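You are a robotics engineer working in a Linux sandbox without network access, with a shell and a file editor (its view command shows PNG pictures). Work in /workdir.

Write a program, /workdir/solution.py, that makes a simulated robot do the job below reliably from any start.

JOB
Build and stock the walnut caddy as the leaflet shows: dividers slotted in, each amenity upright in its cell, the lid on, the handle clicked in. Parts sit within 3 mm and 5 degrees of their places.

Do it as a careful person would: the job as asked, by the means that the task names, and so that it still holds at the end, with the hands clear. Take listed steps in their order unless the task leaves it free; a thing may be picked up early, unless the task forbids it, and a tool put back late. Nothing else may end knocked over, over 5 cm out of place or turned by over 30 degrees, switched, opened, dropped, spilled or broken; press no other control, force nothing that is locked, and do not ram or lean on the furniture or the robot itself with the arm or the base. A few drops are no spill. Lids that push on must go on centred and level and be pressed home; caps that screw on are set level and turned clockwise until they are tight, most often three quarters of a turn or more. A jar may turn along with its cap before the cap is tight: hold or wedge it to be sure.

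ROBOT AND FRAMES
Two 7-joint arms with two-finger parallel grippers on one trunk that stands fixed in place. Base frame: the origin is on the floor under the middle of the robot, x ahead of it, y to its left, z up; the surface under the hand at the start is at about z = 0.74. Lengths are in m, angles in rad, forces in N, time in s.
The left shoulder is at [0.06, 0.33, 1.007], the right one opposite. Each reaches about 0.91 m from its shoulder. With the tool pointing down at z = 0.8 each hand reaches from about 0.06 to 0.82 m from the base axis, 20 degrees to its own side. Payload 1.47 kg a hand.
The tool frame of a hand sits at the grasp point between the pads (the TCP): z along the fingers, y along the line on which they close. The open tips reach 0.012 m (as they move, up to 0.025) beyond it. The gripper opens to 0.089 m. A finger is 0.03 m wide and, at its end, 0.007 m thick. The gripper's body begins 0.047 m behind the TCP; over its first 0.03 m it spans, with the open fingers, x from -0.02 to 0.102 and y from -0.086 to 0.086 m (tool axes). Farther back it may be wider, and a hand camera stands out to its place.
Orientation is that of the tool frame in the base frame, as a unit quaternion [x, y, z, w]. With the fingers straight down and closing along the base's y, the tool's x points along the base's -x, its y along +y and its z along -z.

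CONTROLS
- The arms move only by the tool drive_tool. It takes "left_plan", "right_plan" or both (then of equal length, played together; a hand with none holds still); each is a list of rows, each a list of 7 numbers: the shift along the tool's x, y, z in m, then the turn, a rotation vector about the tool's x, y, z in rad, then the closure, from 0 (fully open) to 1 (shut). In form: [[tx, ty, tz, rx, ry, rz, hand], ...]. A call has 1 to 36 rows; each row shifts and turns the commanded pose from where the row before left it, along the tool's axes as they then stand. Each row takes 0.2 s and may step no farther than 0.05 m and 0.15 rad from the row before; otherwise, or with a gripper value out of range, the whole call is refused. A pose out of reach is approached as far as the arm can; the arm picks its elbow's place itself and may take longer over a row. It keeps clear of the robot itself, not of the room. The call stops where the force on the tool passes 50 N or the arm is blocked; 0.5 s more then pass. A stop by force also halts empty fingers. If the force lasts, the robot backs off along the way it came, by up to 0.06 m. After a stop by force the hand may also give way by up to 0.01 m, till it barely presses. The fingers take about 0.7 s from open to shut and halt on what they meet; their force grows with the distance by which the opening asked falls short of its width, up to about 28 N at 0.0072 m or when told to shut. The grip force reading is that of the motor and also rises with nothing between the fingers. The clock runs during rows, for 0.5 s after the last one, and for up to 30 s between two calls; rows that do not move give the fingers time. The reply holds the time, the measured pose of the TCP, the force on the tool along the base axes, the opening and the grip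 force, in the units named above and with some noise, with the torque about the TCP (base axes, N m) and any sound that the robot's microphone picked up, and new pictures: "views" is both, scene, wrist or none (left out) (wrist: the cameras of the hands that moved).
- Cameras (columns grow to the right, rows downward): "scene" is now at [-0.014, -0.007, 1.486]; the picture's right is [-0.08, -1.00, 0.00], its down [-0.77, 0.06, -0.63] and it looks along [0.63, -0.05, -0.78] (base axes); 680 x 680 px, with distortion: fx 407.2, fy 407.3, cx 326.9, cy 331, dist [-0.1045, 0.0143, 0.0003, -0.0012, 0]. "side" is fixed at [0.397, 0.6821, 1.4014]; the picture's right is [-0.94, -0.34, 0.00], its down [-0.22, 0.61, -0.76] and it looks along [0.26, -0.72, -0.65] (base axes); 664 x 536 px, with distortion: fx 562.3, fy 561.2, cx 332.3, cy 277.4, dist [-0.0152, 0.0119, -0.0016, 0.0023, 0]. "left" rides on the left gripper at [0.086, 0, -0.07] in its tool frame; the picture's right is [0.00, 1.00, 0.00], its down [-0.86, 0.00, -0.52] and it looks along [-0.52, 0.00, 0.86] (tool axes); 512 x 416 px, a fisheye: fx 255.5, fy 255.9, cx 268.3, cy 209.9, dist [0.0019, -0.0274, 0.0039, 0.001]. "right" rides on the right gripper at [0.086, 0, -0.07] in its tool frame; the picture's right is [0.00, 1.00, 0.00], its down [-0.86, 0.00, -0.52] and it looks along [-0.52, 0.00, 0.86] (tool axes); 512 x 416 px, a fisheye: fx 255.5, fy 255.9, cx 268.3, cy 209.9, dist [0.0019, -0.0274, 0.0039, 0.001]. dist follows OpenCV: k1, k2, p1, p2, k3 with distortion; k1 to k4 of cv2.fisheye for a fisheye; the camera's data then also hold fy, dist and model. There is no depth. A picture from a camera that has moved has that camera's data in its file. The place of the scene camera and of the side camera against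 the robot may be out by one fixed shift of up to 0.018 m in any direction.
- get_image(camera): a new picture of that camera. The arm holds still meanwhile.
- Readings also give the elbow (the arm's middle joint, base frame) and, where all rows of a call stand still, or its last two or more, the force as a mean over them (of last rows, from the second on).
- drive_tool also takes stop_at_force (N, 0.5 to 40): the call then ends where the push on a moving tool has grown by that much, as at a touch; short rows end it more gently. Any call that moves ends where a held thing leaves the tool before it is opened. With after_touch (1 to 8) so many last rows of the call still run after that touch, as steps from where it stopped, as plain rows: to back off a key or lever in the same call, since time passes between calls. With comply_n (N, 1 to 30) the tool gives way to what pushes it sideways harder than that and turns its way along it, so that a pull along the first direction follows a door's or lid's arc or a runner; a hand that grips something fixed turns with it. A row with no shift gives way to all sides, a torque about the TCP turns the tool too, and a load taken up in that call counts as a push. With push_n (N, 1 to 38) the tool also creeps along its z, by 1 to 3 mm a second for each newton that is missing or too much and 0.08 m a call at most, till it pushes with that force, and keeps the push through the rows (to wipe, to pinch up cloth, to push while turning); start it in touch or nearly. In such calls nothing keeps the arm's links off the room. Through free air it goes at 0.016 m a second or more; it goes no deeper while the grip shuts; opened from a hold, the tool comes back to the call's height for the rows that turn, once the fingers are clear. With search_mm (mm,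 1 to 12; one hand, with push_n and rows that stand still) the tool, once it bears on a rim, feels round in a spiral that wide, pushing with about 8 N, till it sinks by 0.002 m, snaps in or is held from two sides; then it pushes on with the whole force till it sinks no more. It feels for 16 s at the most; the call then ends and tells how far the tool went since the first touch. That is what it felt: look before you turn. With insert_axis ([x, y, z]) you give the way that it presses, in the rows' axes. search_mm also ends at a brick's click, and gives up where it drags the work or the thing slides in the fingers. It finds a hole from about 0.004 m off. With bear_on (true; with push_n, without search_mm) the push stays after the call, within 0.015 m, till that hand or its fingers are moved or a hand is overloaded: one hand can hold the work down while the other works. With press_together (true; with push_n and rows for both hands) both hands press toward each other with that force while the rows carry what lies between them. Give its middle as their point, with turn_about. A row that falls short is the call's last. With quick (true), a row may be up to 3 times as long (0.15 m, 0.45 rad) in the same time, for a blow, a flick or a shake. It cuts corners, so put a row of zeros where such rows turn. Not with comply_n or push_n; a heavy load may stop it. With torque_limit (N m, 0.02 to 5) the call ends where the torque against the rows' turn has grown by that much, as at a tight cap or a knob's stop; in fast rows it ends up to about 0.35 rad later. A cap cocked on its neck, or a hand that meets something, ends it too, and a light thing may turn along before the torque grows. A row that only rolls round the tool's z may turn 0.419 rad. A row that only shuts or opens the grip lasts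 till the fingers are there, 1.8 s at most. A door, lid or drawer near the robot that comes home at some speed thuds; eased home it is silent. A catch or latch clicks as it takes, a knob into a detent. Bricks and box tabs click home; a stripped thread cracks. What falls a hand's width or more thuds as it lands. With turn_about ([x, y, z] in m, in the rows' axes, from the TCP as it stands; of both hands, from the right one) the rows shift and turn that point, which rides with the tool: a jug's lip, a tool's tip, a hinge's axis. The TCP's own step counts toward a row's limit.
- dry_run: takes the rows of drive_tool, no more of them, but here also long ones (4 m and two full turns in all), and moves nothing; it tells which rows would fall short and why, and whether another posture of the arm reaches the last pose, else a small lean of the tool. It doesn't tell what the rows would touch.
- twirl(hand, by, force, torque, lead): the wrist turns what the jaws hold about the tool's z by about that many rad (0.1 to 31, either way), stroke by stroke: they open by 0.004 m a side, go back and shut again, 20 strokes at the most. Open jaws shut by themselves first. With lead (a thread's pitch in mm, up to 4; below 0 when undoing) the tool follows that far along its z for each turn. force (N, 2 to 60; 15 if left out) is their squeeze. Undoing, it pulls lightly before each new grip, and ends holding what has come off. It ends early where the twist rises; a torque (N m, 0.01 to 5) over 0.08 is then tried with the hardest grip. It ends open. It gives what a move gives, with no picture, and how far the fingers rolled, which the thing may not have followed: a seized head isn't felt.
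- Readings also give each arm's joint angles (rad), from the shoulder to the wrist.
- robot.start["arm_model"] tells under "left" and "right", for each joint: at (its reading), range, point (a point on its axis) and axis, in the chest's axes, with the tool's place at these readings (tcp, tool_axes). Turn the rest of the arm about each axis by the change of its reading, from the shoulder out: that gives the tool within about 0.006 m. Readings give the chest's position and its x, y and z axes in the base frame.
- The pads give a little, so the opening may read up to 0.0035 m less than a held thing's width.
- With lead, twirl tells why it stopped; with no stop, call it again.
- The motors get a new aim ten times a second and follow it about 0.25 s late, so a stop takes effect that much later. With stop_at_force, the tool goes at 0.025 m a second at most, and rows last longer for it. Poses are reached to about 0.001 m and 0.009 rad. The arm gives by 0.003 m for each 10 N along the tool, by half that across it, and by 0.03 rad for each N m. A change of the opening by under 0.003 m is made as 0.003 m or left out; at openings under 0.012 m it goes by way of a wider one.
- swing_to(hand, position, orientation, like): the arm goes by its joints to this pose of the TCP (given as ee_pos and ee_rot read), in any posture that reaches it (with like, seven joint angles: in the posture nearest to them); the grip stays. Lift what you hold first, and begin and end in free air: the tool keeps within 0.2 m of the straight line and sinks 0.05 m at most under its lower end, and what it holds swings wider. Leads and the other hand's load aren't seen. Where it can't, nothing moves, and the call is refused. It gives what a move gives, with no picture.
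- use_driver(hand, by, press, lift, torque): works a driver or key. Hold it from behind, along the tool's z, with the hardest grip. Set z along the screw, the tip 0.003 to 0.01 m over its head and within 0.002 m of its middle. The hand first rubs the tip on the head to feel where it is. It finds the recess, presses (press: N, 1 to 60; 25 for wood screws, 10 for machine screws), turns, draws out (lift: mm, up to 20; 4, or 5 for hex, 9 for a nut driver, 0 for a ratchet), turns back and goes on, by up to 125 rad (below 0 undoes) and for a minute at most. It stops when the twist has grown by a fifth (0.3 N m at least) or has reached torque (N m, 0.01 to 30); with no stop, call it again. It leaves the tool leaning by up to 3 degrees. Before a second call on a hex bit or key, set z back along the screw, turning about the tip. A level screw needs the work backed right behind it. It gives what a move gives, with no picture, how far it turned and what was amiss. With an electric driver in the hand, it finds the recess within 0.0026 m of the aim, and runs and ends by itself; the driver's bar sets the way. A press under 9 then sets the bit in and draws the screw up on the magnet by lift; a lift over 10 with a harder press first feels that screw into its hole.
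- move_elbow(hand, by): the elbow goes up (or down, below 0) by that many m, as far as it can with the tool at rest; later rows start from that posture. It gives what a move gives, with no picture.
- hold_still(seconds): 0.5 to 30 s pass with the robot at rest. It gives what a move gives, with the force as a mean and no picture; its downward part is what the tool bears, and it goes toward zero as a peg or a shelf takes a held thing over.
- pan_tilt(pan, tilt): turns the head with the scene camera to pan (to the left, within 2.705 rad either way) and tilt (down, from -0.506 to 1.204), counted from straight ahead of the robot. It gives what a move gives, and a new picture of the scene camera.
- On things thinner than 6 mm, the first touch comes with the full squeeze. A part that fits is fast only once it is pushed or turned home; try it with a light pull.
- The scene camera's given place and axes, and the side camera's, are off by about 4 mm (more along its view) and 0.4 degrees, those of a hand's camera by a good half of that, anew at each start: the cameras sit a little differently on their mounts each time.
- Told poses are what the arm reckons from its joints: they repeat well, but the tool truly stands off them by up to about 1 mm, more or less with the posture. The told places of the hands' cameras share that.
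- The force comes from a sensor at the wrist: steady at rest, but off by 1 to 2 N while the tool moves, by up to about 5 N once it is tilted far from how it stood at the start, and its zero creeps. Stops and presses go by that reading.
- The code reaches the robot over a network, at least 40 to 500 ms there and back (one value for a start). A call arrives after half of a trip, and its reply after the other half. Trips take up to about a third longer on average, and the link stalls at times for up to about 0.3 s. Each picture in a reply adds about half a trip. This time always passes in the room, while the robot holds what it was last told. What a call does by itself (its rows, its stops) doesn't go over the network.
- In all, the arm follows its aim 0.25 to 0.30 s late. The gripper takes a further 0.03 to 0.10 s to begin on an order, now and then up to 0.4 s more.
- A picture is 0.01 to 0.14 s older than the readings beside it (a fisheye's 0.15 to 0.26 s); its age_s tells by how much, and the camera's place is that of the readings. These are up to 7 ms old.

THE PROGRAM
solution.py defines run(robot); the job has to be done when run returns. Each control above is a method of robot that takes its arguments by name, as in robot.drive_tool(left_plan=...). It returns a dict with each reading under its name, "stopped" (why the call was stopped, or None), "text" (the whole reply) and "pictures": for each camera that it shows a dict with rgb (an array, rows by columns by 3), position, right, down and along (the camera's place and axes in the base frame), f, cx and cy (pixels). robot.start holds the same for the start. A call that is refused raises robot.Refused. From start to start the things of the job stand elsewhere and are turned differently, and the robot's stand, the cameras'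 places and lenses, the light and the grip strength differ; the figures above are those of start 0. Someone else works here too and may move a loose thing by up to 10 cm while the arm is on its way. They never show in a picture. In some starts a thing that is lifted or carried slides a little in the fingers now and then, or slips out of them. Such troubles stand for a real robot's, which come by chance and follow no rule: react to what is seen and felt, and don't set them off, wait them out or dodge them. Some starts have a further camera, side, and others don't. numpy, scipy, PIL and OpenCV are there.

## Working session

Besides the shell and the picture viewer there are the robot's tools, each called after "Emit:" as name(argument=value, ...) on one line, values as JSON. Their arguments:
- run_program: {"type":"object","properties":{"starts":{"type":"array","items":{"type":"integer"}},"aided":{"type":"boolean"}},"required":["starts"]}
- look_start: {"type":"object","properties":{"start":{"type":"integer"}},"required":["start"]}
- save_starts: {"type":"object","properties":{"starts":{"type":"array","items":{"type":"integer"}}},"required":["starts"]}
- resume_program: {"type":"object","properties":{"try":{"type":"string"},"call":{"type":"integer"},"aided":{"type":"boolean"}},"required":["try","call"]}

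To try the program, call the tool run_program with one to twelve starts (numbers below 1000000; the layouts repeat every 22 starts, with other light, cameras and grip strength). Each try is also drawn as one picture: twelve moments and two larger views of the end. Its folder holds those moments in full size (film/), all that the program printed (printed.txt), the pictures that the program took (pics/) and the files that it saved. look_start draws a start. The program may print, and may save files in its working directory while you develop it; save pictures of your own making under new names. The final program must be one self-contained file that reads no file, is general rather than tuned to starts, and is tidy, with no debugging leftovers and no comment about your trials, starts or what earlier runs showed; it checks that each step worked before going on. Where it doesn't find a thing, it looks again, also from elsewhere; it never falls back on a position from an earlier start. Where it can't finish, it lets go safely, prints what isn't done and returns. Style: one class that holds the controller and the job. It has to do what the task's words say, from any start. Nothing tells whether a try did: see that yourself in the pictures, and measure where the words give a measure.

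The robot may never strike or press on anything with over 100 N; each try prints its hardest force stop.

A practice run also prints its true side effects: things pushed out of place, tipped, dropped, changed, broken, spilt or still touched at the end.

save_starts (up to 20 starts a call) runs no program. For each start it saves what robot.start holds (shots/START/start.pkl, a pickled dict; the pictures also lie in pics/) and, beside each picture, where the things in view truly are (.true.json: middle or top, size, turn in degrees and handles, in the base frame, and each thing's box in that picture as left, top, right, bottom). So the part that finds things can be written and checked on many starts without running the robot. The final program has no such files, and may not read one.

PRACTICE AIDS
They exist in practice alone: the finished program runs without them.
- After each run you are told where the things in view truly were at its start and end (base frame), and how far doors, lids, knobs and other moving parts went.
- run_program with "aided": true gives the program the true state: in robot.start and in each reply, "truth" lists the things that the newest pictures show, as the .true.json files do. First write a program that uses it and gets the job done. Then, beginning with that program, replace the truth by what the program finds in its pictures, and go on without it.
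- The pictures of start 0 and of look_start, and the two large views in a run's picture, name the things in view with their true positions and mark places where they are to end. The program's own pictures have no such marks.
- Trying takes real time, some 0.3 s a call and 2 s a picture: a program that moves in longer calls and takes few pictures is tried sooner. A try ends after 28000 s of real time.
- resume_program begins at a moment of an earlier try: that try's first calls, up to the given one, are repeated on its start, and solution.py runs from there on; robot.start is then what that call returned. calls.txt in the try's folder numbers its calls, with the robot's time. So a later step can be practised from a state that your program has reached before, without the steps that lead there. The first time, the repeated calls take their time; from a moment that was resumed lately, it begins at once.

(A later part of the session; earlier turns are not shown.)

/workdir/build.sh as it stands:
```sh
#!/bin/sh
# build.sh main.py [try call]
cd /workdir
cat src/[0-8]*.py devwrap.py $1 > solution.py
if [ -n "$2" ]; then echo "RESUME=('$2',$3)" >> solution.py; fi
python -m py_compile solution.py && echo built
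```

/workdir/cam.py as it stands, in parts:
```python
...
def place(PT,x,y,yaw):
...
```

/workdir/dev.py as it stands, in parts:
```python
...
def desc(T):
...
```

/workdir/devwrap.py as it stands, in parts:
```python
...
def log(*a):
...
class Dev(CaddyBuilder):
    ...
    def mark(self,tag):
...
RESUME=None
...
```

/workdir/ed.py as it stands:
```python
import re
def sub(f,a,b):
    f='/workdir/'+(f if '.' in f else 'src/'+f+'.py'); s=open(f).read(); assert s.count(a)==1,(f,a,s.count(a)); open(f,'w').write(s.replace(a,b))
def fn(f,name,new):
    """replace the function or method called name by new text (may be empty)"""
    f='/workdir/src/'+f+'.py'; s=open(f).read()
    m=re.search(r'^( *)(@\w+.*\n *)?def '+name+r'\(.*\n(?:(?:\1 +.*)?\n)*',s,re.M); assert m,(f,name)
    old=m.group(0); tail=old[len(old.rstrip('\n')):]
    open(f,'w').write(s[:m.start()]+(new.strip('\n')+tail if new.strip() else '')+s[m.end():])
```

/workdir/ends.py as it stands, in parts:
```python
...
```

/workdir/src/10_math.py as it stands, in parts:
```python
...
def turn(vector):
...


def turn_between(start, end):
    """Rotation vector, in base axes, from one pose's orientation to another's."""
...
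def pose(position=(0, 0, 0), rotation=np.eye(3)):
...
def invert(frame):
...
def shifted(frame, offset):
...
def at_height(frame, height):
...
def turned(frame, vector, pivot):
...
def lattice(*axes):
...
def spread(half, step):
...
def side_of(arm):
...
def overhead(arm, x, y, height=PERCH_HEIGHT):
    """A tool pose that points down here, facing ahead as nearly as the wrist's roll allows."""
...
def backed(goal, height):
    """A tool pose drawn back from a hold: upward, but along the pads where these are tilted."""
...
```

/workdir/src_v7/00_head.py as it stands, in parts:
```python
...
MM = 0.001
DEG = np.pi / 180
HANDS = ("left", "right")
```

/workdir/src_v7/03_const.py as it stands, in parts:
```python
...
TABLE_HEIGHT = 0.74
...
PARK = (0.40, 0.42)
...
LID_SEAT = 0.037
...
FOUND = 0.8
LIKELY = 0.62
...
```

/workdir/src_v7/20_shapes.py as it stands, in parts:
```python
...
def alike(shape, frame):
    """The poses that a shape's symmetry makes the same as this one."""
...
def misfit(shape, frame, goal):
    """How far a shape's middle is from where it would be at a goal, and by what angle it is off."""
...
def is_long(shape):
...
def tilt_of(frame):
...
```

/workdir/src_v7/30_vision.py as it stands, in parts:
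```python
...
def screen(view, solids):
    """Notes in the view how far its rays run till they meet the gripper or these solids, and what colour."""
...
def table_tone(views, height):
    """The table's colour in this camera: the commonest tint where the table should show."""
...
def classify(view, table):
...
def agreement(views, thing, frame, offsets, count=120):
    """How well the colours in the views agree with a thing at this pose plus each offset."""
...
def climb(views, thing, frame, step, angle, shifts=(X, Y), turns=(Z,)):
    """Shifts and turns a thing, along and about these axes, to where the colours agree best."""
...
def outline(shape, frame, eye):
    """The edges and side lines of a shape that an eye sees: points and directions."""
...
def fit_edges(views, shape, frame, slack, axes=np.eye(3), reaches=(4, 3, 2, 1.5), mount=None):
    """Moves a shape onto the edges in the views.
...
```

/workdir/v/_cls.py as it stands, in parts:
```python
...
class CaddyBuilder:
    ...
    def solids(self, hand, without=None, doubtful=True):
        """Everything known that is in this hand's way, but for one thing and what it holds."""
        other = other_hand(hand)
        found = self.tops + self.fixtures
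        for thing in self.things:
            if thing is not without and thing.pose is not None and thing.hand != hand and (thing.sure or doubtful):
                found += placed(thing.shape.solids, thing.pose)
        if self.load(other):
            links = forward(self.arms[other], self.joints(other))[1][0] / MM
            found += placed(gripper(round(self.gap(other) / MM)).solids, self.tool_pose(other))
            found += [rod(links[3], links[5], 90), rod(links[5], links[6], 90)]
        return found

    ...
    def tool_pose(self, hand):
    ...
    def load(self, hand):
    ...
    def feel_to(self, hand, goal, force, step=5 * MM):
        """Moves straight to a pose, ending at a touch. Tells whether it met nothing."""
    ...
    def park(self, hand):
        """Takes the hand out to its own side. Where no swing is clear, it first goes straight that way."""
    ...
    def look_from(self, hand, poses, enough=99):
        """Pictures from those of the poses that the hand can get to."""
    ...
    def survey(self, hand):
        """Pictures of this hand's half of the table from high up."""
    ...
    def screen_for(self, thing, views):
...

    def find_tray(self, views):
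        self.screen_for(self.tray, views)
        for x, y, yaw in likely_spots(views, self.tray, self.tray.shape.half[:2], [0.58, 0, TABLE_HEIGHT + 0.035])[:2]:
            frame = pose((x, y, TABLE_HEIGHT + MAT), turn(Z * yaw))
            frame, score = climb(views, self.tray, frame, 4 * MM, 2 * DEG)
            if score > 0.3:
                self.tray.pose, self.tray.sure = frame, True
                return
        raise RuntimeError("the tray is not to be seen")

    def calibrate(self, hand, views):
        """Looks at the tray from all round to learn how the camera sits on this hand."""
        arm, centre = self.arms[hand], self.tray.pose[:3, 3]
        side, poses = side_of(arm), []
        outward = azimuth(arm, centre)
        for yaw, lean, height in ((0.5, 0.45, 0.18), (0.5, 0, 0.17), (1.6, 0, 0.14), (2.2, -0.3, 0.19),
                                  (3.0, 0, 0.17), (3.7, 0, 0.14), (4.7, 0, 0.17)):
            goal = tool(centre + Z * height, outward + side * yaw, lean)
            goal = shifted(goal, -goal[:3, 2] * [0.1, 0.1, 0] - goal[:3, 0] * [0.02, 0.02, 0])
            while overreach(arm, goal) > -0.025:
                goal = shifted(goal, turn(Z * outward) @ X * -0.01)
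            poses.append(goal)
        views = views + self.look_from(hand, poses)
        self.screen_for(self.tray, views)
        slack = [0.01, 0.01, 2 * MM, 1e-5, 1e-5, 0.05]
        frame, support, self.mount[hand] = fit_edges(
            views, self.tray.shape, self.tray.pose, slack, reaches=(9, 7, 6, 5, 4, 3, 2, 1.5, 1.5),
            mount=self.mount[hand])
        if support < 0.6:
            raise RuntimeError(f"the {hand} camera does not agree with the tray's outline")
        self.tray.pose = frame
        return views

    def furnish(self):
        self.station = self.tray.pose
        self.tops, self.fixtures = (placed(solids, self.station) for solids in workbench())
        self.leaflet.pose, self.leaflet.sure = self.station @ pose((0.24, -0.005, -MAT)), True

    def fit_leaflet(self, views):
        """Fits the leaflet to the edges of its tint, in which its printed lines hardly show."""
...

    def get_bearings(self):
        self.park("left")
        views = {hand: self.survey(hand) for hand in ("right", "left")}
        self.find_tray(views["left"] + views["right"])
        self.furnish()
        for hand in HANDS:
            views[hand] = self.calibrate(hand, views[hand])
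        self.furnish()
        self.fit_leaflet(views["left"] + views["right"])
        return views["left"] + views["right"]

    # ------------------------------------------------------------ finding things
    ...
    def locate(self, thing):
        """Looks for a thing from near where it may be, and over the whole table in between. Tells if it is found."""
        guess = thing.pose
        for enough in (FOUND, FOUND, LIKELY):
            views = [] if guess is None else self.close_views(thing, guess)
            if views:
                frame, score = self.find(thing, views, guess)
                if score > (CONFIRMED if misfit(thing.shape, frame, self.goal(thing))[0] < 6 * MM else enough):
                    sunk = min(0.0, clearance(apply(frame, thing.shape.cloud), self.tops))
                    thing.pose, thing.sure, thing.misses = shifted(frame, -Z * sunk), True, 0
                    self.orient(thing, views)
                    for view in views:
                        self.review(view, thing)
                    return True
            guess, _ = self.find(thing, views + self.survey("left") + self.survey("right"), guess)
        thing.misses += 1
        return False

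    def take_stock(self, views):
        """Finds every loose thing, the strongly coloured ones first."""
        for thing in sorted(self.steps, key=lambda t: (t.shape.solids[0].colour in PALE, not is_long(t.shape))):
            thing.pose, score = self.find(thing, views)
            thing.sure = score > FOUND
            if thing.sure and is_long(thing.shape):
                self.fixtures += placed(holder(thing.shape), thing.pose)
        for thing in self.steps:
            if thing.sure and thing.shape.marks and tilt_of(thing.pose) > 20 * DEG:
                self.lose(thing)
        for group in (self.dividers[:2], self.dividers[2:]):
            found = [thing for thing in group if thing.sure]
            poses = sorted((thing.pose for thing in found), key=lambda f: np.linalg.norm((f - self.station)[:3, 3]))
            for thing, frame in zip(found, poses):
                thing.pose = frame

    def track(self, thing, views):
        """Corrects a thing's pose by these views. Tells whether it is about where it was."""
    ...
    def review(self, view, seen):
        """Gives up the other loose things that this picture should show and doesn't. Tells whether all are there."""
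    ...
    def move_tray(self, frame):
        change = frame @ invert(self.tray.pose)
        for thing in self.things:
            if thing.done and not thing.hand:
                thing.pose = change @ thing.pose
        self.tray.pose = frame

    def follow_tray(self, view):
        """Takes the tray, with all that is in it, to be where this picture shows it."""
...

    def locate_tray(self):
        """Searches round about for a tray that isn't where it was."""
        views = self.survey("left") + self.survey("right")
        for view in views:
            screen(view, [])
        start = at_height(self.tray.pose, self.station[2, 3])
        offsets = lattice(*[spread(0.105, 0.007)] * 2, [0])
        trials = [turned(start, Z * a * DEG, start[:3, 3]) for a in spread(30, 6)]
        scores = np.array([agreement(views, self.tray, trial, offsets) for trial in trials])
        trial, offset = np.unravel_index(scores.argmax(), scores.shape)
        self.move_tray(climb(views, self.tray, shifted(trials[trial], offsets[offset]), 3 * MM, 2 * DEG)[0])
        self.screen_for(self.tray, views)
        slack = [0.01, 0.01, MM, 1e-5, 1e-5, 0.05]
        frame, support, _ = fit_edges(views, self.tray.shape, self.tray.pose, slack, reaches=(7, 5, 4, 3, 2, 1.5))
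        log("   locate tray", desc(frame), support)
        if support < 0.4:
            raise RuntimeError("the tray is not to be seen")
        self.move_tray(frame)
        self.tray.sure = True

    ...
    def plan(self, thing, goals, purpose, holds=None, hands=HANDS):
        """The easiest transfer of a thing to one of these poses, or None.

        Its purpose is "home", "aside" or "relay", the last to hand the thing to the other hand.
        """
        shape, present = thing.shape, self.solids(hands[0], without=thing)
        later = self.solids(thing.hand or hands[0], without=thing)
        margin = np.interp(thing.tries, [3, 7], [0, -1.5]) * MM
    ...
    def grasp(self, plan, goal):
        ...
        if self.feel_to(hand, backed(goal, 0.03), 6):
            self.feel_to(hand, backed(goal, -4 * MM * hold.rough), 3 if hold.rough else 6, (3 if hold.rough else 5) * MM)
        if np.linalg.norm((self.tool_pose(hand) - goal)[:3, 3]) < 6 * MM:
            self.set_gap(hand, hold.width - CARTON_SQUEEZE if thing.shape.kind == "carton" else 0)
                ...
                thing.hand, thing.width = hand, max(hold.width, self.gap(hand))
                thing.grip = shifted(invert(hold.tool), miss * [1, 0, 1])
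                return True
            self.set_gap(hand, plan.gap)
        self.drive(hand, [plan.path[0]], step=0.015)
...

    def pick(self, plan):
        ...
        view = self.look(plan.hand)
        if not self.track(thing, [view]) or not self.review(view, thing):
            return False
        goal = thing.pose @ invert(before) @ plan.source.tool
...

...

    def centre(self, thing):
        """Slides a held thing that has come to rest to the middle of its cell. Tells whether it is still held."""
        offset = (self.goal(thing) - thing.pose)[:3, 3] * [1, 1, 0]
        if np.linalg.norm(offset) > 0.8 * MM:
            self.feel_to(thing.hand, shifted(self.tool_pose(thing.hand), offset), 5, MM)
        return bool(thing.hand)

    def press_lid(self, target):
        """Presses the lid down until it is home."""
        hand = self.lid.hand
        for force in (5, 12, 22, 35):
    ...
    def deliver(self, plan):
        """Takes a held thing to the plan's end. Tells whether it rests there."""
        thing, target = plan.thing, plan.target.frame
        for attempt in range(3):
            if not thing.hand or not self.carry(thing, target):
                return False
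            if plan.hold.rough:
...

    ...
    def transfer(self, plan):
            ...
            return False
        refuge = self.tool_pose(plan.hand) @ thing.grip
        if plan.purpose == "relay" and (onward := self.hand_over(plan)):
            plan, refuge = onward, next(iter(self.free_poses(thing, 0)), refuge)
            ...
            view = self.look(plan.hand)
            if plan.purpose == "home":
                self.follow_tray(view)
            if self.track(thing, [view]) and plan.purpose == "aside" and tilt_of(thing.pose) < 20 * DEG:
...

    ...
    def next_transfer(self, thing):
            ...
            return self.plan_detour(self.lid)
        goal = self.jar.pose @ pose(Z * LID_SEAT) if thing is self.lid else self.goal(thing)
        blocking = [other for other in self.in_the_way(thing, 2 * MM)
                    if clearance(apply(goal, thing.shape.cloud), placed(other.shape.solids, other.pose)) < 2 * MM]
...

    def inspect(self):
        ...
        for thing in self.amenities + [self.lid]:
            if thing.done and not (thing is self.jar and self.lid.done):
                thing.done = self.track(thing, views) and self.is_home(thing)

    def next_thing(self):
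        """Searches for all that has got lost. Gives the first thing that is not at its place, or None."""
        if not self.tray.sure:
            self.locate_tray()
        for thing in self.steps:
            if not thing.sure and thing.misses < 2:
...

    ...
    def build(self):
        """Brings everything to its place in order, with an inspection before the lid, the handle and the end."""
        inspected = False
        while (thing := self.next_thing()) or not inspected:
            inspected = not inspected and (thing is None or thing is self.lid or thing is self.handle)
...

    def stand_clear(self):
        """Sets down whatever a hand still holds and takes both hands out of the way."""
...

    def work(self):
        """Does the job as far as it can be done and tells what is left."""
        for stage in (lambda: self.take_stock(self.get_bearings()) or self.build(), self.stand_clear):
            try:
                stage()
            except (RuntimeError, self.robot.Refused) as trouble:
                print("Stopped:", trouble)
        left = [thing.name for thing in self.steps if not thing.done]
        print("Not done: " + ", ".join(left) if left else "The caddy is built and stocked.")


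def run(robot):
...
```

```bash
cd /workdir && cat > t.py <<'EOF'
from dev import *
E={}
for run in sorted(glob.glob('runs/02[36]_*')):
    M=pickle.load(open(f'{run}/metas.pkl','rb')); names=[t.name for t in M['state']['things']]
    ns=sorted(M['metas']); last={}
    for a,b in zip(ns,ns[1:]):
        m,nx=M['metas'][a],M['metas'][b]
        tr=m['truth'] or []
        D=[t['centre'] for t in tr if 'divider' in t['name']]
        if len(D)<5 or not all(s[4] for s in nx['things'][2:7]): continue
        c=np.array([np.mean([d[0] for d in D[:2]]),np.mean([d[1] for d in D[2:]])])
        tray=nx['things'][0][0]
        ch=[]
        for k,(name,s) in enumerate(zip(names,nx['things'])):
            tt=[t for t in tr if t['name'].startswith(name)]
            if k<7 or not tt or s[0] is None or s[1] or not s[3]: continue
            rel=(invert(tray)@s[0])[:2,3]; place=M['state']['things'][k].place[:2,3]
            if np.linalg.norm(rel-place)>0.008: continue
            if name in last and np.linalg.norm(rel-last[name])<1e-6: continue
            last[name]=rel
            true=np.array(tt[0]['centre'][:2])-c
            ch.append((M['state']['things'][k].shape.kind,(rel-true)*1000,(true-place)*1000))
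        for kind,e,o in ch: E.setdefault((kind,'insp' if len(ch)>5 else 'single'),[]).append([*e,*o])
print(tr[0])
for k,v in sorted(E.items()):
    v=np.array(v); r=np.hypot(v[:,0],v[:,1]); print(k,len(v),'err mean',v[:,:2].mean(0).round(2),'sd',v[:,:2].std(0).round(2),'p90 %.1f max %.1f'%(np.percentile(r,90),r.max()),'| true off mean',v[:,2:].mean(0).round(2),'sd',v[:,2:].std(0).round(2))
EOF
python t.py
```

```text
{'name': 'long divider', 'centre': [0.582, 0.155, 0.777], 'size': [0.209, 0.004, 0.03], 'yaw': -90.0, 'tilt': 0, 'foot_top_z': [0.762, 0.792]}
('bottle', 'insp') 165 err mean [ 0.12 -0.08] sd [0.47 0.43] p90 1.0 max 1.8 | true off mean [ 0.15 -0.07] sd [0.83 0.96]
('bottle', 'single') 94 err mean [0.18 0.31] sd [0.79 0.78] p90 1.8 max 5.4 | true off mean [ 0.07 -0.3 ] sd [0.96 0.76]
('carton', 'insp') 159 err mean [0.1  0.03] sd [0.5  0.32] p90 1.0 max 1.5 | true off mean [-0.25 -0.01] sd [0.78 0.9 ]
('carton', 'single') 100 err mean [ 0.27 -0.22] sd [1.5 1.8] p90 1.6 max 21.4 | true off mean [-0.25  0.36] sd [1.79 1.36]
('pot', 'insp') 113 err mean [0.09 0.02] sd [0.4  0.33] p90 0.8 max 1.3 | true off mean [0.01 0.08] sd [0.86 0.6 ]
('pot', 'single') 56 err mean [-0.02 -0.06] sd [0.75 0.54] p90 1.3 max 1.9 | true off mean [-0.13  0.07] sd [0.87 0.55]
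```

```bash
cd /workdir && cat > e1.py <<'EOF'
from ed import *
# nudging
fn('65_carry','centre','''    def centre(self, thing):
        """Slides a held thing that has come to rest to the middle of its cell. Tells whether it is still held."""
        hand, goal = thing.hand, self.goal(thing)
        offset, twist = (goal - thing.pose)[:3, 3] * [1, 1, 0], 0.0
        if thing.shape.kind == "carton":
            twist = min((turn_between(thing.pose, twin)[2] for twin in alike(thing.shape, goal)), key=abs)
        if np.linalg.norm(offset) > 0.8 * MM or abs(twist) > 1.5 * DEG:
            self.feel_to(hand, shifted(turned(self.aim[hand], Z * twist, thing.pose[:3, 3]), offset), 5, MM)
        return bool(thing.hand)
''')
sub('65_carry','''        thing, target = plan.thing, plan.target.frame
        for attempt''','''        thing, target = plan.thing, plan.target.frame
        if plan.purpose == "nudge":
            return self.centre(thing)
        for attempt''')
sub('65_carry','''                thing.grip = shifted(invert(hold.tool), miss * [1, 0, 1])
''','''                thing.grip = shifted(invert(hold.tool), miss * [1, 0, 1])
                thing.pose = self.tool_pose(hand) @ thing.grip
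''')
sub('65_carry','''        refuge = self.tool_pose(plan.hand) @ thing.grip
''','''        refuge = thing.pose
''')
sub('65_carry','''        if not self.track(thing, [view]) or not self.review(view, thing):
''','''        seen = self.follow_tray(view) if plan.purpose == "nudge" else self.track(thing, [view])
        if not seen or not self.review(view, thing):
''')
sub('65_carry','''            if plan.purpose == "home":
                self.follow_tray(view)''','''            if plan.purpose != "aside":
                self.follow_tray(view)''')
sub('65_carry','''            self.feel_to(hand, backed(goal, -4 * MM * hold.rough), 3 if hold.rough else 6, (3 if hold.rough else 5) * MM)
''','''            end, force, step = (backed(goal, -4 * MM), 3, 3 * MM) if hold.rough else (goal, 6, 5 * MM)
            self.feel_to(hand, end, force, step)
''')
sub('55_look','''            if thing.done and not thing.hand:
                thing.pose = change''','''            if not thing.hand and (thing.done or self.is_seated(thing)):
                thing.pose = change''')
sub('55_look','''        for thing in self.things:
            if not thing.hand and''','''        for thing in self.steps:
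            if not thing.hand and''')
sub('60_plan','''        Its purpose is "home", "aside" or "relay", the last to hand the thing to the other hand.
''','''        Its purpose is "home", "aside", "nudge" (within its cell) or "relay" (to the other hand).
''')
fn('70_job','is_home','''    def is_seated(self, thing):
        """Whether a small thing stands level in its cell or on its jar, so that a nudge brings it home."""
        if not thing.sure or is_long(thing.shape):
            return False
        offset = (thing.pose - self.goal(thing))[:3, 3]
        return tilt_of(thing.pose) < 2 * DEG and np.linalg.norm(offset) < 8 * MM and abs(offset[2]) < 2.5 * MM

    def is_home(self, thing, limit=2.0):
        """Whether a thing is at its place, within a limit in mm. Heights are felt, so those seen count for little."""
        goal = self.goal(thing)
        frame = shifted(thing.pose, Z * 0.6 * (goal - thing.pose)[2, 3]) if tilt_of(thing.pose) < 1 else thing.pose
        offset, angle = misfit(thing.shape, frame, goal)
        log("   misfit", thing.name, round(offset / MM, 1), round(angle / DEG, 1))
        return thing.sure and offset < np.interp(thing.tries, [3, 7], [limit, 2.7]) * MM and angle < 3.5 * DEG
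''')
sub('70_job','''        goal = self.jar.pose @ pose(Z * LID_SEAT) if thing is self.lid else self.goal(thing)
''','''        if self.is_seated(thing) and (plan := self.plan(thing, [self.goal(thing)], "nudge")):
            return plan
        goal = self.jar.pose @ pose(Z * LID_SEAT) if thing is self.lid else self.goal(thing)
''')
sub('70_job','''            if thing.done and not (thing is self.jar and self.lid.done):
                thing.done = self.track(thing, views) and self.is_home(thing)''','''            if thing.done and not (thing is self.jar and (self.lid.done or self.is_seated(self.lid))):
                thing.done = self.track(thing, views) and self.is_home(thing, 2.4)''')
# looking again from elsewhere
fn('55_look','survey','''    def survey(self, hand, repeat=0):
        """Pictures of this hand's half of the table from high up, from other places at each repeat."""
        arm = self.arms[hand]
        spots = np.array([PARK, (0.66, 0.36), (0.62, 0.12), (0.38, 0.08)]) - repeat * np.array([0.03, 0.05])
        views = self.look_from(hand, [overhead(arm, x, y * side_of(arm)) for x, y in spots])
        if hand not in self.table_colour:
            self.table_colour[hand] = table_tone(views, TABLE_HEIGHT)
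            for view in views:
                classify(view, self.table_colour[hand])
        return views
''')
sub('55_look','''                self.tray.pose, self.tray.sure = frame, True
                return
        raise RuntimeError("the tray is not to be seen")''','''                self.tray.pose, self.tray.sure = frame, True
                self.furnish()
                return True
        return False''')
sub('55_look','''    def find_tray(self, views):
''','''    def find_tray(self, views):
        """Searches for the empty tray. Tells whether it is found."""
''')
sub('55_look','''to learn how the camera sits on this hand."""''','''to learn how the camera sits on this hand.

        Adds its pictures to the views, and tells whether they agree with the tray's outline.
        """''')
sub('55_look','''        views = views + self.look_from(hand, poses)
        self.screen_for(self.tray, views)''','''        views += self.look_from(hand, poses)
        self.screen_for(self.tray, views)''')
sub('55_look','''        frame, support, self.mount[hand] = fit_edges(
            views, self.tray.shape, self.tray.pose, slack, reaches=(9, 7, 6, 5, 4, 3, 2, 1.5, 1.5),
            mount=self.mount[hand])
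        if support < 0.6:
            raise RuntimeError(f"the {hand} camera does not agree with the tray's outline")
        self.tray.pose = frame
        return views
''','''        frame, support, mount = fit_edges(views, self.tray.shape, self.tray.pose, slack,
                                          reaches=(9, 7, 6, 5, 4, 3, 2, 1.5, 1.5), mount=self.mount[hand])
        log("calibrate", hand, len(views), support)
        if support > 0.6:
            self.tray.pose, self.mount[hand] = frame, mount
        return support > 0.6
''')
sub('55_look','''    def furnish(self):
''','''    def furnish(self):
        """Lays out the surroundings about the tray."""
''')
fn('55_look','get_bearings','''    def get_bearings(self):
        """Finds the tray and the leaflet, and calibrates both hand cameras. Gives the pictures."""
        self.park("left")
        for repeat in range(3):
            right, left = self.survey("right", repeat), self.survey("left", repeat)
            if self.find_tray(left + right) and self.calibrate("left", left) and self.calibrate("right", right):
                self.furnish()
                self.fit_leaflet(left + right)
                return left + right
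        raise RuntimeError("the tray is not to be seen")
''')
sub('55_look','''        for enough in (FOUND, FOUND, LIKELY):''','''        for repeat, enough in enumerate((FOUND, FOUND, LIKELY)):''')
sub('55_look','''views + self.survey("left") + self.survey("right"), guess)''','''views + self.survey("left", repeat) + self.survey("right", repeat), guess)''')
fn('55_look','locate_tray','''    def locate_tray(self, repeat):
        """Searches round about for a tray that isn't where it was. Tells whether it is found."""
        views = self.survey("left", repeat) + self.survey("right", repeat)
        for view in views:
            screen(view, [])
        start = at_height(self.tray.pose, self.station[2, 3])
        offsets = lattice(*[spread(0.105, 0.007)] * 2, [0])
        trials = [turned(start, Z * a * DEG, start[:3, 3]) for a in spread(30, 6)]
        scores = np.array([agreement(views, self.tray, trial, offsets) for trial in trials])
        trial, offset = np.unravel_index(scores.argmax(), scores.shape)
        self.move_tray(climb(views, self.tray, shifted(trials[trial], offsets[offset]), 3 * MM, 2 * DEG)[0])
        self.screen_for(self.tray, views)
        slack = [0.01, 0.01, MM, 1e-5, 1e-5, 0.05]
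        frame, support, _ = fit_edges(views, self.tray.shape, self.tray.pose, slack, reaches=(7, 5, 4, 3, 2, 1.5))
        log("   locate tray", desc(frame), support)
        self.tray.sure = support > 0.4
        if self.tray.sure:
            self.move_tray(frame)
        return self.tray.sure
''')
sub('70_job','''        if not self.tray.sure:
            self.locate_tray()
''','''        if not self.tray.sure and not any(map(self.locate_tray, range(3))):
            raise RuntimeError("the tray is not to be found")
''')
sub('70_job','''        inspected = False
''','''        self.take_stock(self.get_bearings())
        inspected = False
''')
fn('75_finish','work','''    def work(self):
        """Does the job as far as it can be done, ends with the hands clear and tells what is left."""
        for stage in (self.build, self.stand_clear):
            try:
                stage()
            except Exception as trouble:
                log(__import__("traceback").format_exc())
                print("Stopped:", trouble)
        left = [thing.name for thing in self.steps if not thing.done]
        print("Not done: " + ", ".join(left) if left else "The caddy is built and stocked.")
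''')
EOF
python e1.py; cat > m4.py <<'EOF'
def main(j):
    stock=j.take_stock
    def take_stock(v): log('tray',desc(j.tray.pose),j.mount); stock(v); j.mark('stock')
    j.take_stock=take_stock
    if RESUME: j.take_stock=j.get_bearings=lambda *a:None
    j.work()
    print('tries',[t.tries for t in j.steps])
EOF
cat > m11.py <<'EOF'
def main(j):
    # practice: put some things down off-centre so that the nudge is needed; then stop with a thing in hand
    stock=j.take_stock
    def take_stock(v): stock(v); j.mark('stock')
    j.take_stock=take_stock
    if RESUME: j.take_stock=j.get_bearings=lambda *a:None
    centre=j.centre; used=[]; rng=np.random.default_rng(int(abs(j.aim['left'][0,3])*1e6)); home=j.is_home; fake=[]
    def off(t):
        if any(u is t for u in used) or (rng.random()>0.6 and t is not j.lid): used.append(t); return centre(t)
        used.append(t); place=t.place
        t.place=place@pose(turn(Z*rng.uniform(0,6.28))@X*0.0032,turn(Z*4*DEG))
        r=centre(t); t.place=place; log(' OFF',t.name)
        if rng.random()<0.6: fake.append(t)
        return r
    def is_home(t,*a):
        if fake and fake[0] is t: fake.clear(); return True
        return home(t,*a)
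    j.centre=off; j.is_home=is_home
    j.work()
    print('tries',[t.tries for t in j.steps])
    for r in (1,2): print('survey',r,[len(j.survey(h,r)) for h in HANDS])
    j.stand_clear()
EOF
./build.sh m11.py
```

```text
built
```

Emit:
run_program(starts=[119,108,69], aided=true)

```text
start 119: the program ran to its end; ended at 1371 s after 655 calls; force stops 0; side effects: none; picture: runs/027_start119/film.png
truly, at the start (base frame, m): long divider middle [0.68, 0.035, 0.767], turned -90.0 degrees; long divider middle [0.718, 0.035, 0.767], turned -90.0 degrees; short divider middle [0.605, 0.345, 0.767], turned 0.0 degrees; short divider middle [0.605, 0.3, 0.767], turned 0.0 degrees; short divider middle [0.605, 0.255, 0.767], turned 0.0 degrees; mouth rinse middle [0.759, -0.287, 0.798], turned 115.0 degrees; hair balm middle [0.731, -0.128, 0.798], turned -95.0 degrees; bath foam middle [0.684, -0.279, 0.798], turned 9.0 degrees; hand cream middle [0.755, -0.196, 0.798], turned 0.0 degrees; sewing kit carton middle [0.585, -0.303, 0.785], turned 178.0 degrees; shoe sponge carton middle [0.631, -0.209, 0.785], turned -43.0 degrees; cotton buds carton middle [0.569, -0.2, 0.785], turned -87.0 degrees; shaving foam carton middle [0.65, -0.128, 0.785], turned -82.0 degrees; face scrub pot middle [0.464, -0.221, 0.775], turned 30.0 degrees; body butter pot middle [0.404, -0.091, 0.763], turned 111.0 degrees; foot soak pot middle [0.569, -0.128, 0.775], turned -90.0 degrees
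truly, at the end (base frame, m): long divider middle [0.532, 0.055, 0.777], turned -90.0 degrees; long divider middle [0.584, 0.055, 0.777], turned -90.0 degrees; short divider middle [0.558, 0.107, 0.777], turned 0.0 degrees; short divider middle [0.558, 0.055, 0.777], turned 0.0 degrees; short divider middle [0.558, 0.003, 0.777], turned 0.0 degrees; mouth rinse middle [0.609, 0.134, 0.808], turned 145.0 degrees; hair balm middle [0.611, 0.079, 0.808], turned -65.0 degrees; bath foam middle [0.611, 0.03, 0.808], turned 38.0 degrees; hand cream middle [0.611, -0.023, 0.808], turned 15.0 degrees; sewing kit carton middle [0.558, 0.133, 0.795], turned -90.0 degrees; shoe sponge carton middle [0.559, 0.082, 0.795], turned 0.0 degrees; cotton buds carton middle [0.558, 0.029, 0.795], turned -90.0 degrees; shaving foam carton middle [0.557, -0.023, 0.795], turned -90.0 degrees; face scrub pot middle [0.506, 0.133, 0.785], turned 60.0 degrees; body butter pot middle [0.505, 0.08, 0.785], turned 142.0 degrees; foot soak pot middle [0.506, 0.029, 0.785], turned -77.0 degrees
The caddy is built and stocked.
tries [1, 1, 1, 1, 1, 1, 2, 2, 1, 2, 2, 2, 2, 2, 2, 1, 2, 2, 1]
survey 1 [4, 4]
survey 2 [3, 3]

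start 108: the program ran to its end; ended at 1671 s after 756 calls; force stops 0; side effects: none; picture: runs/027_start108/film.png
truly, at the start (base frame, m): long divider middle [0.68, -0.015, 0.767], turned -90.0 degrees; long divider middle [0.718, -0.015, 0.767], turned -90.0 degrees; short divider middle [0.605, 0.295, 0.767], turned 0.0 degrees; short divider middle [0.605, 0.25, 0.767], turned 0.0 degrees; short divider middle [0.605, 0.205, 0.767], turned 0.0 degrees; mouth rinse middle [0.764, -0.321, 0.798], turned -56.0 degrees; hair balm middle [0.734, -0.166, 0.798], turned 85.0 degrees; bath foam middle [0.638, -0.339, 0.798], turned 54.0 degrees; hand cream middle [0.702, -0.263, 0.798], turned 13.0 degrees; sewing kit carton middle [0.569, -0.322, 0.785], turned -97.0 degrees; shoe sponge carton middle [0.624, -0.263, 0.785], turned -172.0 degrees; cotton buds carton middle [0.569, -0.25, 0.785], turned -87.0 degrees; shaving foam carton middle [0.65, -0.178, 0.785], turned -82.0 degrees; face scrub pot middle [0.493, -0.392, 0.758], turned 177.0 degrees; body butter pot middle [0.392, -0.3, 0.763], turned 71.0 degrees; foot soak pot middle [0.569, -0.178, 0.775], turned -90.0 degrees
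truly, at the end (base frame, m): long divider middle [0.532, 0.005, 0.777], turned -90.0 degrees; long divider middle [0.584, 0.005, 0.777], turned -90.0 degrees; short divider middle [0.558, 0.057, 0.777], turned 0.0 degrees; short divider middle [0.558, 0.005, 0.777], turned 0.0 degrees; short divider middle [0.558, -0.047, 0.777], turned 0.0 degrees; mouth rinse middle [0.61, 0.083, 0.808], turned -12.0 degrees; hair balm middle [0.611, 0.03, 0.808], turned 100.0 degrees; bath foam middle [0.61, -0.022, 0.808], turned 83.0 degrees; hand cream middle [0.61, -0.074, 0.808], turned 26.0 degrees; sewing kit carton middle [0.557, 0.083, 0.795], turned 0.0 degrees; shoe sponge carton middle [0.559, 0.031, 0.795], turned -91.0 degrees; cotton buds carton middle [0.558, -0.021, 0.795], turned -90.0 degrees; shaving foam carton middle [0.559, -0.072, 0.795], turned -90.0 degrees; face scrub pot middle [0.506, 0.083, 0.785], turned -117.0 degrees; body butter pot middle [0.507, 0.03, 0.785], turned 101.0 degrees; foot soak pot middle [0.506, -0.019, 0.785], turned -86.0 degrees
The caddy is built and stocked.
tries [1, 1, 1, 1, 1, 2, 2, 3, 2, 2, 2, 2, 1, 1, 4, 3, 3, 4, 1]
survey 1 [4, 4]
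survey 2 [4, 4]

start 69: the program ran to its end; ended at 1485 s after 721 calls; force stops 0; side effects: none; picture: runs/027_start69/film.png
truly, at the start (base frame, m): long divider middle [0.68, 0.035, 0.767], turned -90.0 degrees; long divider middle [0.718, 0.035, 0.767], turned -90.0 degrees; short divider middle [0.605, 0.345, 0.767], turned 0.0 degrees; short divider middle [0.605, 0.3, 0.767], turned 0.0 degrees; short divider middle [0.605, 0.255, 0.767], turned 0.0 degrees; mouth rinse middle [0.731, -0.272, 0.798], turned -110.0 degrees; hair balm middle [0.749, -0.129, 0.798], turned -131.0 degrees; bath foam middle [0.648, -0.29, 0.798], turned 3.0 degrees; hand cream middle [0.731, -0.2, 0.798], turned -65.0 degrees; sewing kit carton middle [0.569, -0.272, 0.785], turned -97.0 degrees; shoe sponge carton middle [0.65, -0.2, 0.785], turned -92.0 degrees; cotton buds carton middle [0.573, -0.207, 0.785], turned 47.0 degrees; shaving foam carton middle [0.65, -0.128, 0.785], turned -82.0 degrees; face scrub pot middle [0.401, -0.152, 0.763], turned 158.0 degrees; body butter pot middle [0.394, -0.283, 0.759], turned -91.0 degrees; foot soak pot middle [0.569, -0.128, 0.775], turned -90.0 degrees
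truly, at the end (base frame, m): long divider middle [0.531, 0.055, 0.777], turned -90.0 degrees; long divider middle [0.583, 0.055, 0.777], turned -90.0 degrees; short divider middle [0.557, 0.107, 0.777], turned 0.0 degrees; short divider middle [0.557, 0.055, 0.777], turned 0.0 degrees; short divider middle [0.557, 0.003, 0.777], turned 0.0 degrees; mouth rinse middle [0.609, 0.131, 0.808], turned -79.0 degrees; hair balm middle [0.608, 0.082, 0.808], turned -117.0 degrees; bath foam middle [0.61, 0.028, 0.808], turned 34.0 degrees; hand cream middle [0.61, -0.022, 0.808], turned -49.0 degrees; sewing kit carton middle [0.559, 0.134, 0.795], turned -1.0 degrees; shoe sponge carton middle [0.557, 0.081, 0.795], turned -90.0 degrees; cotton buds carton middle [0.558, 0.029, 0.795], turned 90.0 degrees; shaving foam carton middle [0.558, -0.023, 0.795], turned -90.0 degrees; face scrub pot middle [0.506, 0.133, 0.785], turned -173.0 degrees; body butter pot middle [0.505, 0.08, 0.785], turned -20.0 degrees; foot soak pot middle [0.506, 0.029, 0.785], turned -75.0 degrees
The caddy is built and stocked.
tries [1, 1, 1, 1, 1, 1, 2, 2, 2, 2, 2, 1, 2, 1, 2, 3, 1, 3, 1]
survey 1 [4, 4]
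survey 2 [4, 4]
```

```bash
cd /workdir && for r in 119 108 69; do echo == $r; grep calibrate runs/027_start$r/log.txt | tr '\n' ' '; echo; awk '/   misfit/{pm=m; m=$(NF-1)"/"$NF; if(p){print p" -> "m; p=""}} /^ plan.*nudge/{p=$2" "$3" "m" "$(NF-7)}' runs/027_start$r/log.txt | tr '\n' ';'; echo; grep -E '^ plan|NO PLAN|   grip 0.0 |left the tool' runs/027_start$r/log.txt | sed -n '/cream jar/,$p' | grep -v nudge | sed -E 's/ w[0-9.]+ r[-0-9.]+//g; s/e\[.*//; s/ plan//' | cut -c1-50 | tr '\n' ';'; echo; done; python ends.py 027 -17
```

```text
== 119
calibrate left 11 0.9087061668681983 calibrate right 11 0.9042482940788026 
hair balm 3.8/0.3 l -> 1.6/0.2;shoe sponge 3.1/3.1 l -> 1.5/0.6;shaving foam 2.8/3.1 l -> 0.6/0.4;foot soak 6.0/0.3 l -> 1.1/0.1;bath foam 3.4/0.3 r -> 0.7/0.6;sewing kit 2.3/3.8 l -> 0.4/0.2;cotton buds 2.9/2.4 l -> 0.8/0.3;cream jar 3.0/0.3 r -> 0.3/0.3;face scrub 2.7/0.0 l -> 0.3/0.0;lid nudge 3.3/0.4 l -> 0.7/0.3;
 cream jar home r (sl0)>(sl0) c0.1 g22; face scrub home r (sl0)>(sl0) c0.1 g22; body butter home l (sl0)>(sl0) c0.1 g22; foot soak home l (sl0)>(sl0) c0.1 g22; lid home l (sl0)>(sl0) c0.1 g22; handle home l (sl12)>(sl12) c0.8 g22;
== 108
calibrate left 11 0.9250999368819692 calibrate right 11 0.922748612889458 
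bath foam 5.2/0.3 l -> 1.2/0.3;mouth rinse 4.3/0.1 l -> 0.9/0.2;hair balm 3.5/0.0 l -> 0.7/0.1;hand cream 3.4/0.0 r -> 1.4/0.2;sewing kit 3.6/4.1 l -> 0.9/0.7;shoe sponge 3.1/3.6 l -> 1.1/0.2;cotton buds 0.8/7.7 r -> 0.6/0.3;face scrub 3.5/0.3 l -> 0.9/0.2;body butter 3.2/0.2 r -> 2.9/0.1;body butter 2.9/0.1 l -> 2.0/0.2;lid nudge 2.9/0.3 l -> 0.8/0.5;
 cream jar home l (sl0)>(sl0) c0.1 g22; face scrub aside r (sl58)>(sl30) c2.3 g22; face scrub home r (sl0)>(sl0) c0.0 g22;  #380 t849 drive r [0.3515, -0.0504, 0.8544] ; face scrub home l (sl0)>(sl0) c0.1 g22; body butter home r (sl0)>(sl0) c0.2 g22; foot soak home r (sl0)>(sl0) c0.2 g22; foot soak aside l (sl0)>(sl0) c0.6 g7;  #550 t1212 drive l [0.3401, -0.0571, 0.8748] ; foot soak home r (sl0)>(sl0) c0.1 g22; lid home r (sl36)>(sl20) c1.3 g7; lid home l (sl36)>(sl20) c1.6 g7;   grip 0.0 22.2 [ 0.4 -2.2  4.5] [ 0.5716 -1.4296; lid home l (sl0)>(sl0) c0.4 g22; handle home l (sl12)>(sl12) c0.8 g22;
== 69
calibrate left 11 0.9259851970394078 calibrate right 11 0.9273780351971486 
bath foam 3.2/0.2 l -> 1.0/0.3;shaving foam 2.9/4.1 r -> 0.7/0.5;hand cream 3.1/0.1 r -> 0.7/0.1;sewing kit 3.2/4.1 r -> 0.7/0.5;shoe sponge 2.8/3.3 l -> 1.0/2.0;face scrub 3.0/0.1 r -> 0.9/0.1;hair balm 2.5/0.2 l -> 1.0/0.2;lid nudge 2.8/0.2 r -> 0.6/0.3;
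 cream jar home r (sl0)>(sl0) c0.1 g22; face scrub home l (sl0)>(sl0) c0.0 g22; body butter aside r (sl2)>(sl0) c0.8 g22;  #412 t856 swing l [0.5147, 0.3157, 1.1577]  F [0; body butter aside l (sl33)>(sl55) c2.8 g22; body butter home l (sl0)>(sl0) c0.1 g22; foot soak home r (sl0)>(sl0) c0.1 g22; lid home l (sl0)>(sl0) c0.1 g22;   grip 0.0 22.7 [ 0.1 -0.2  0. ] [ 0.3794  0.2474; lid home l (sl0)>(sl0) c0.4 g22; handle home l (sl12)>(sl12) c0.8 g22;
```

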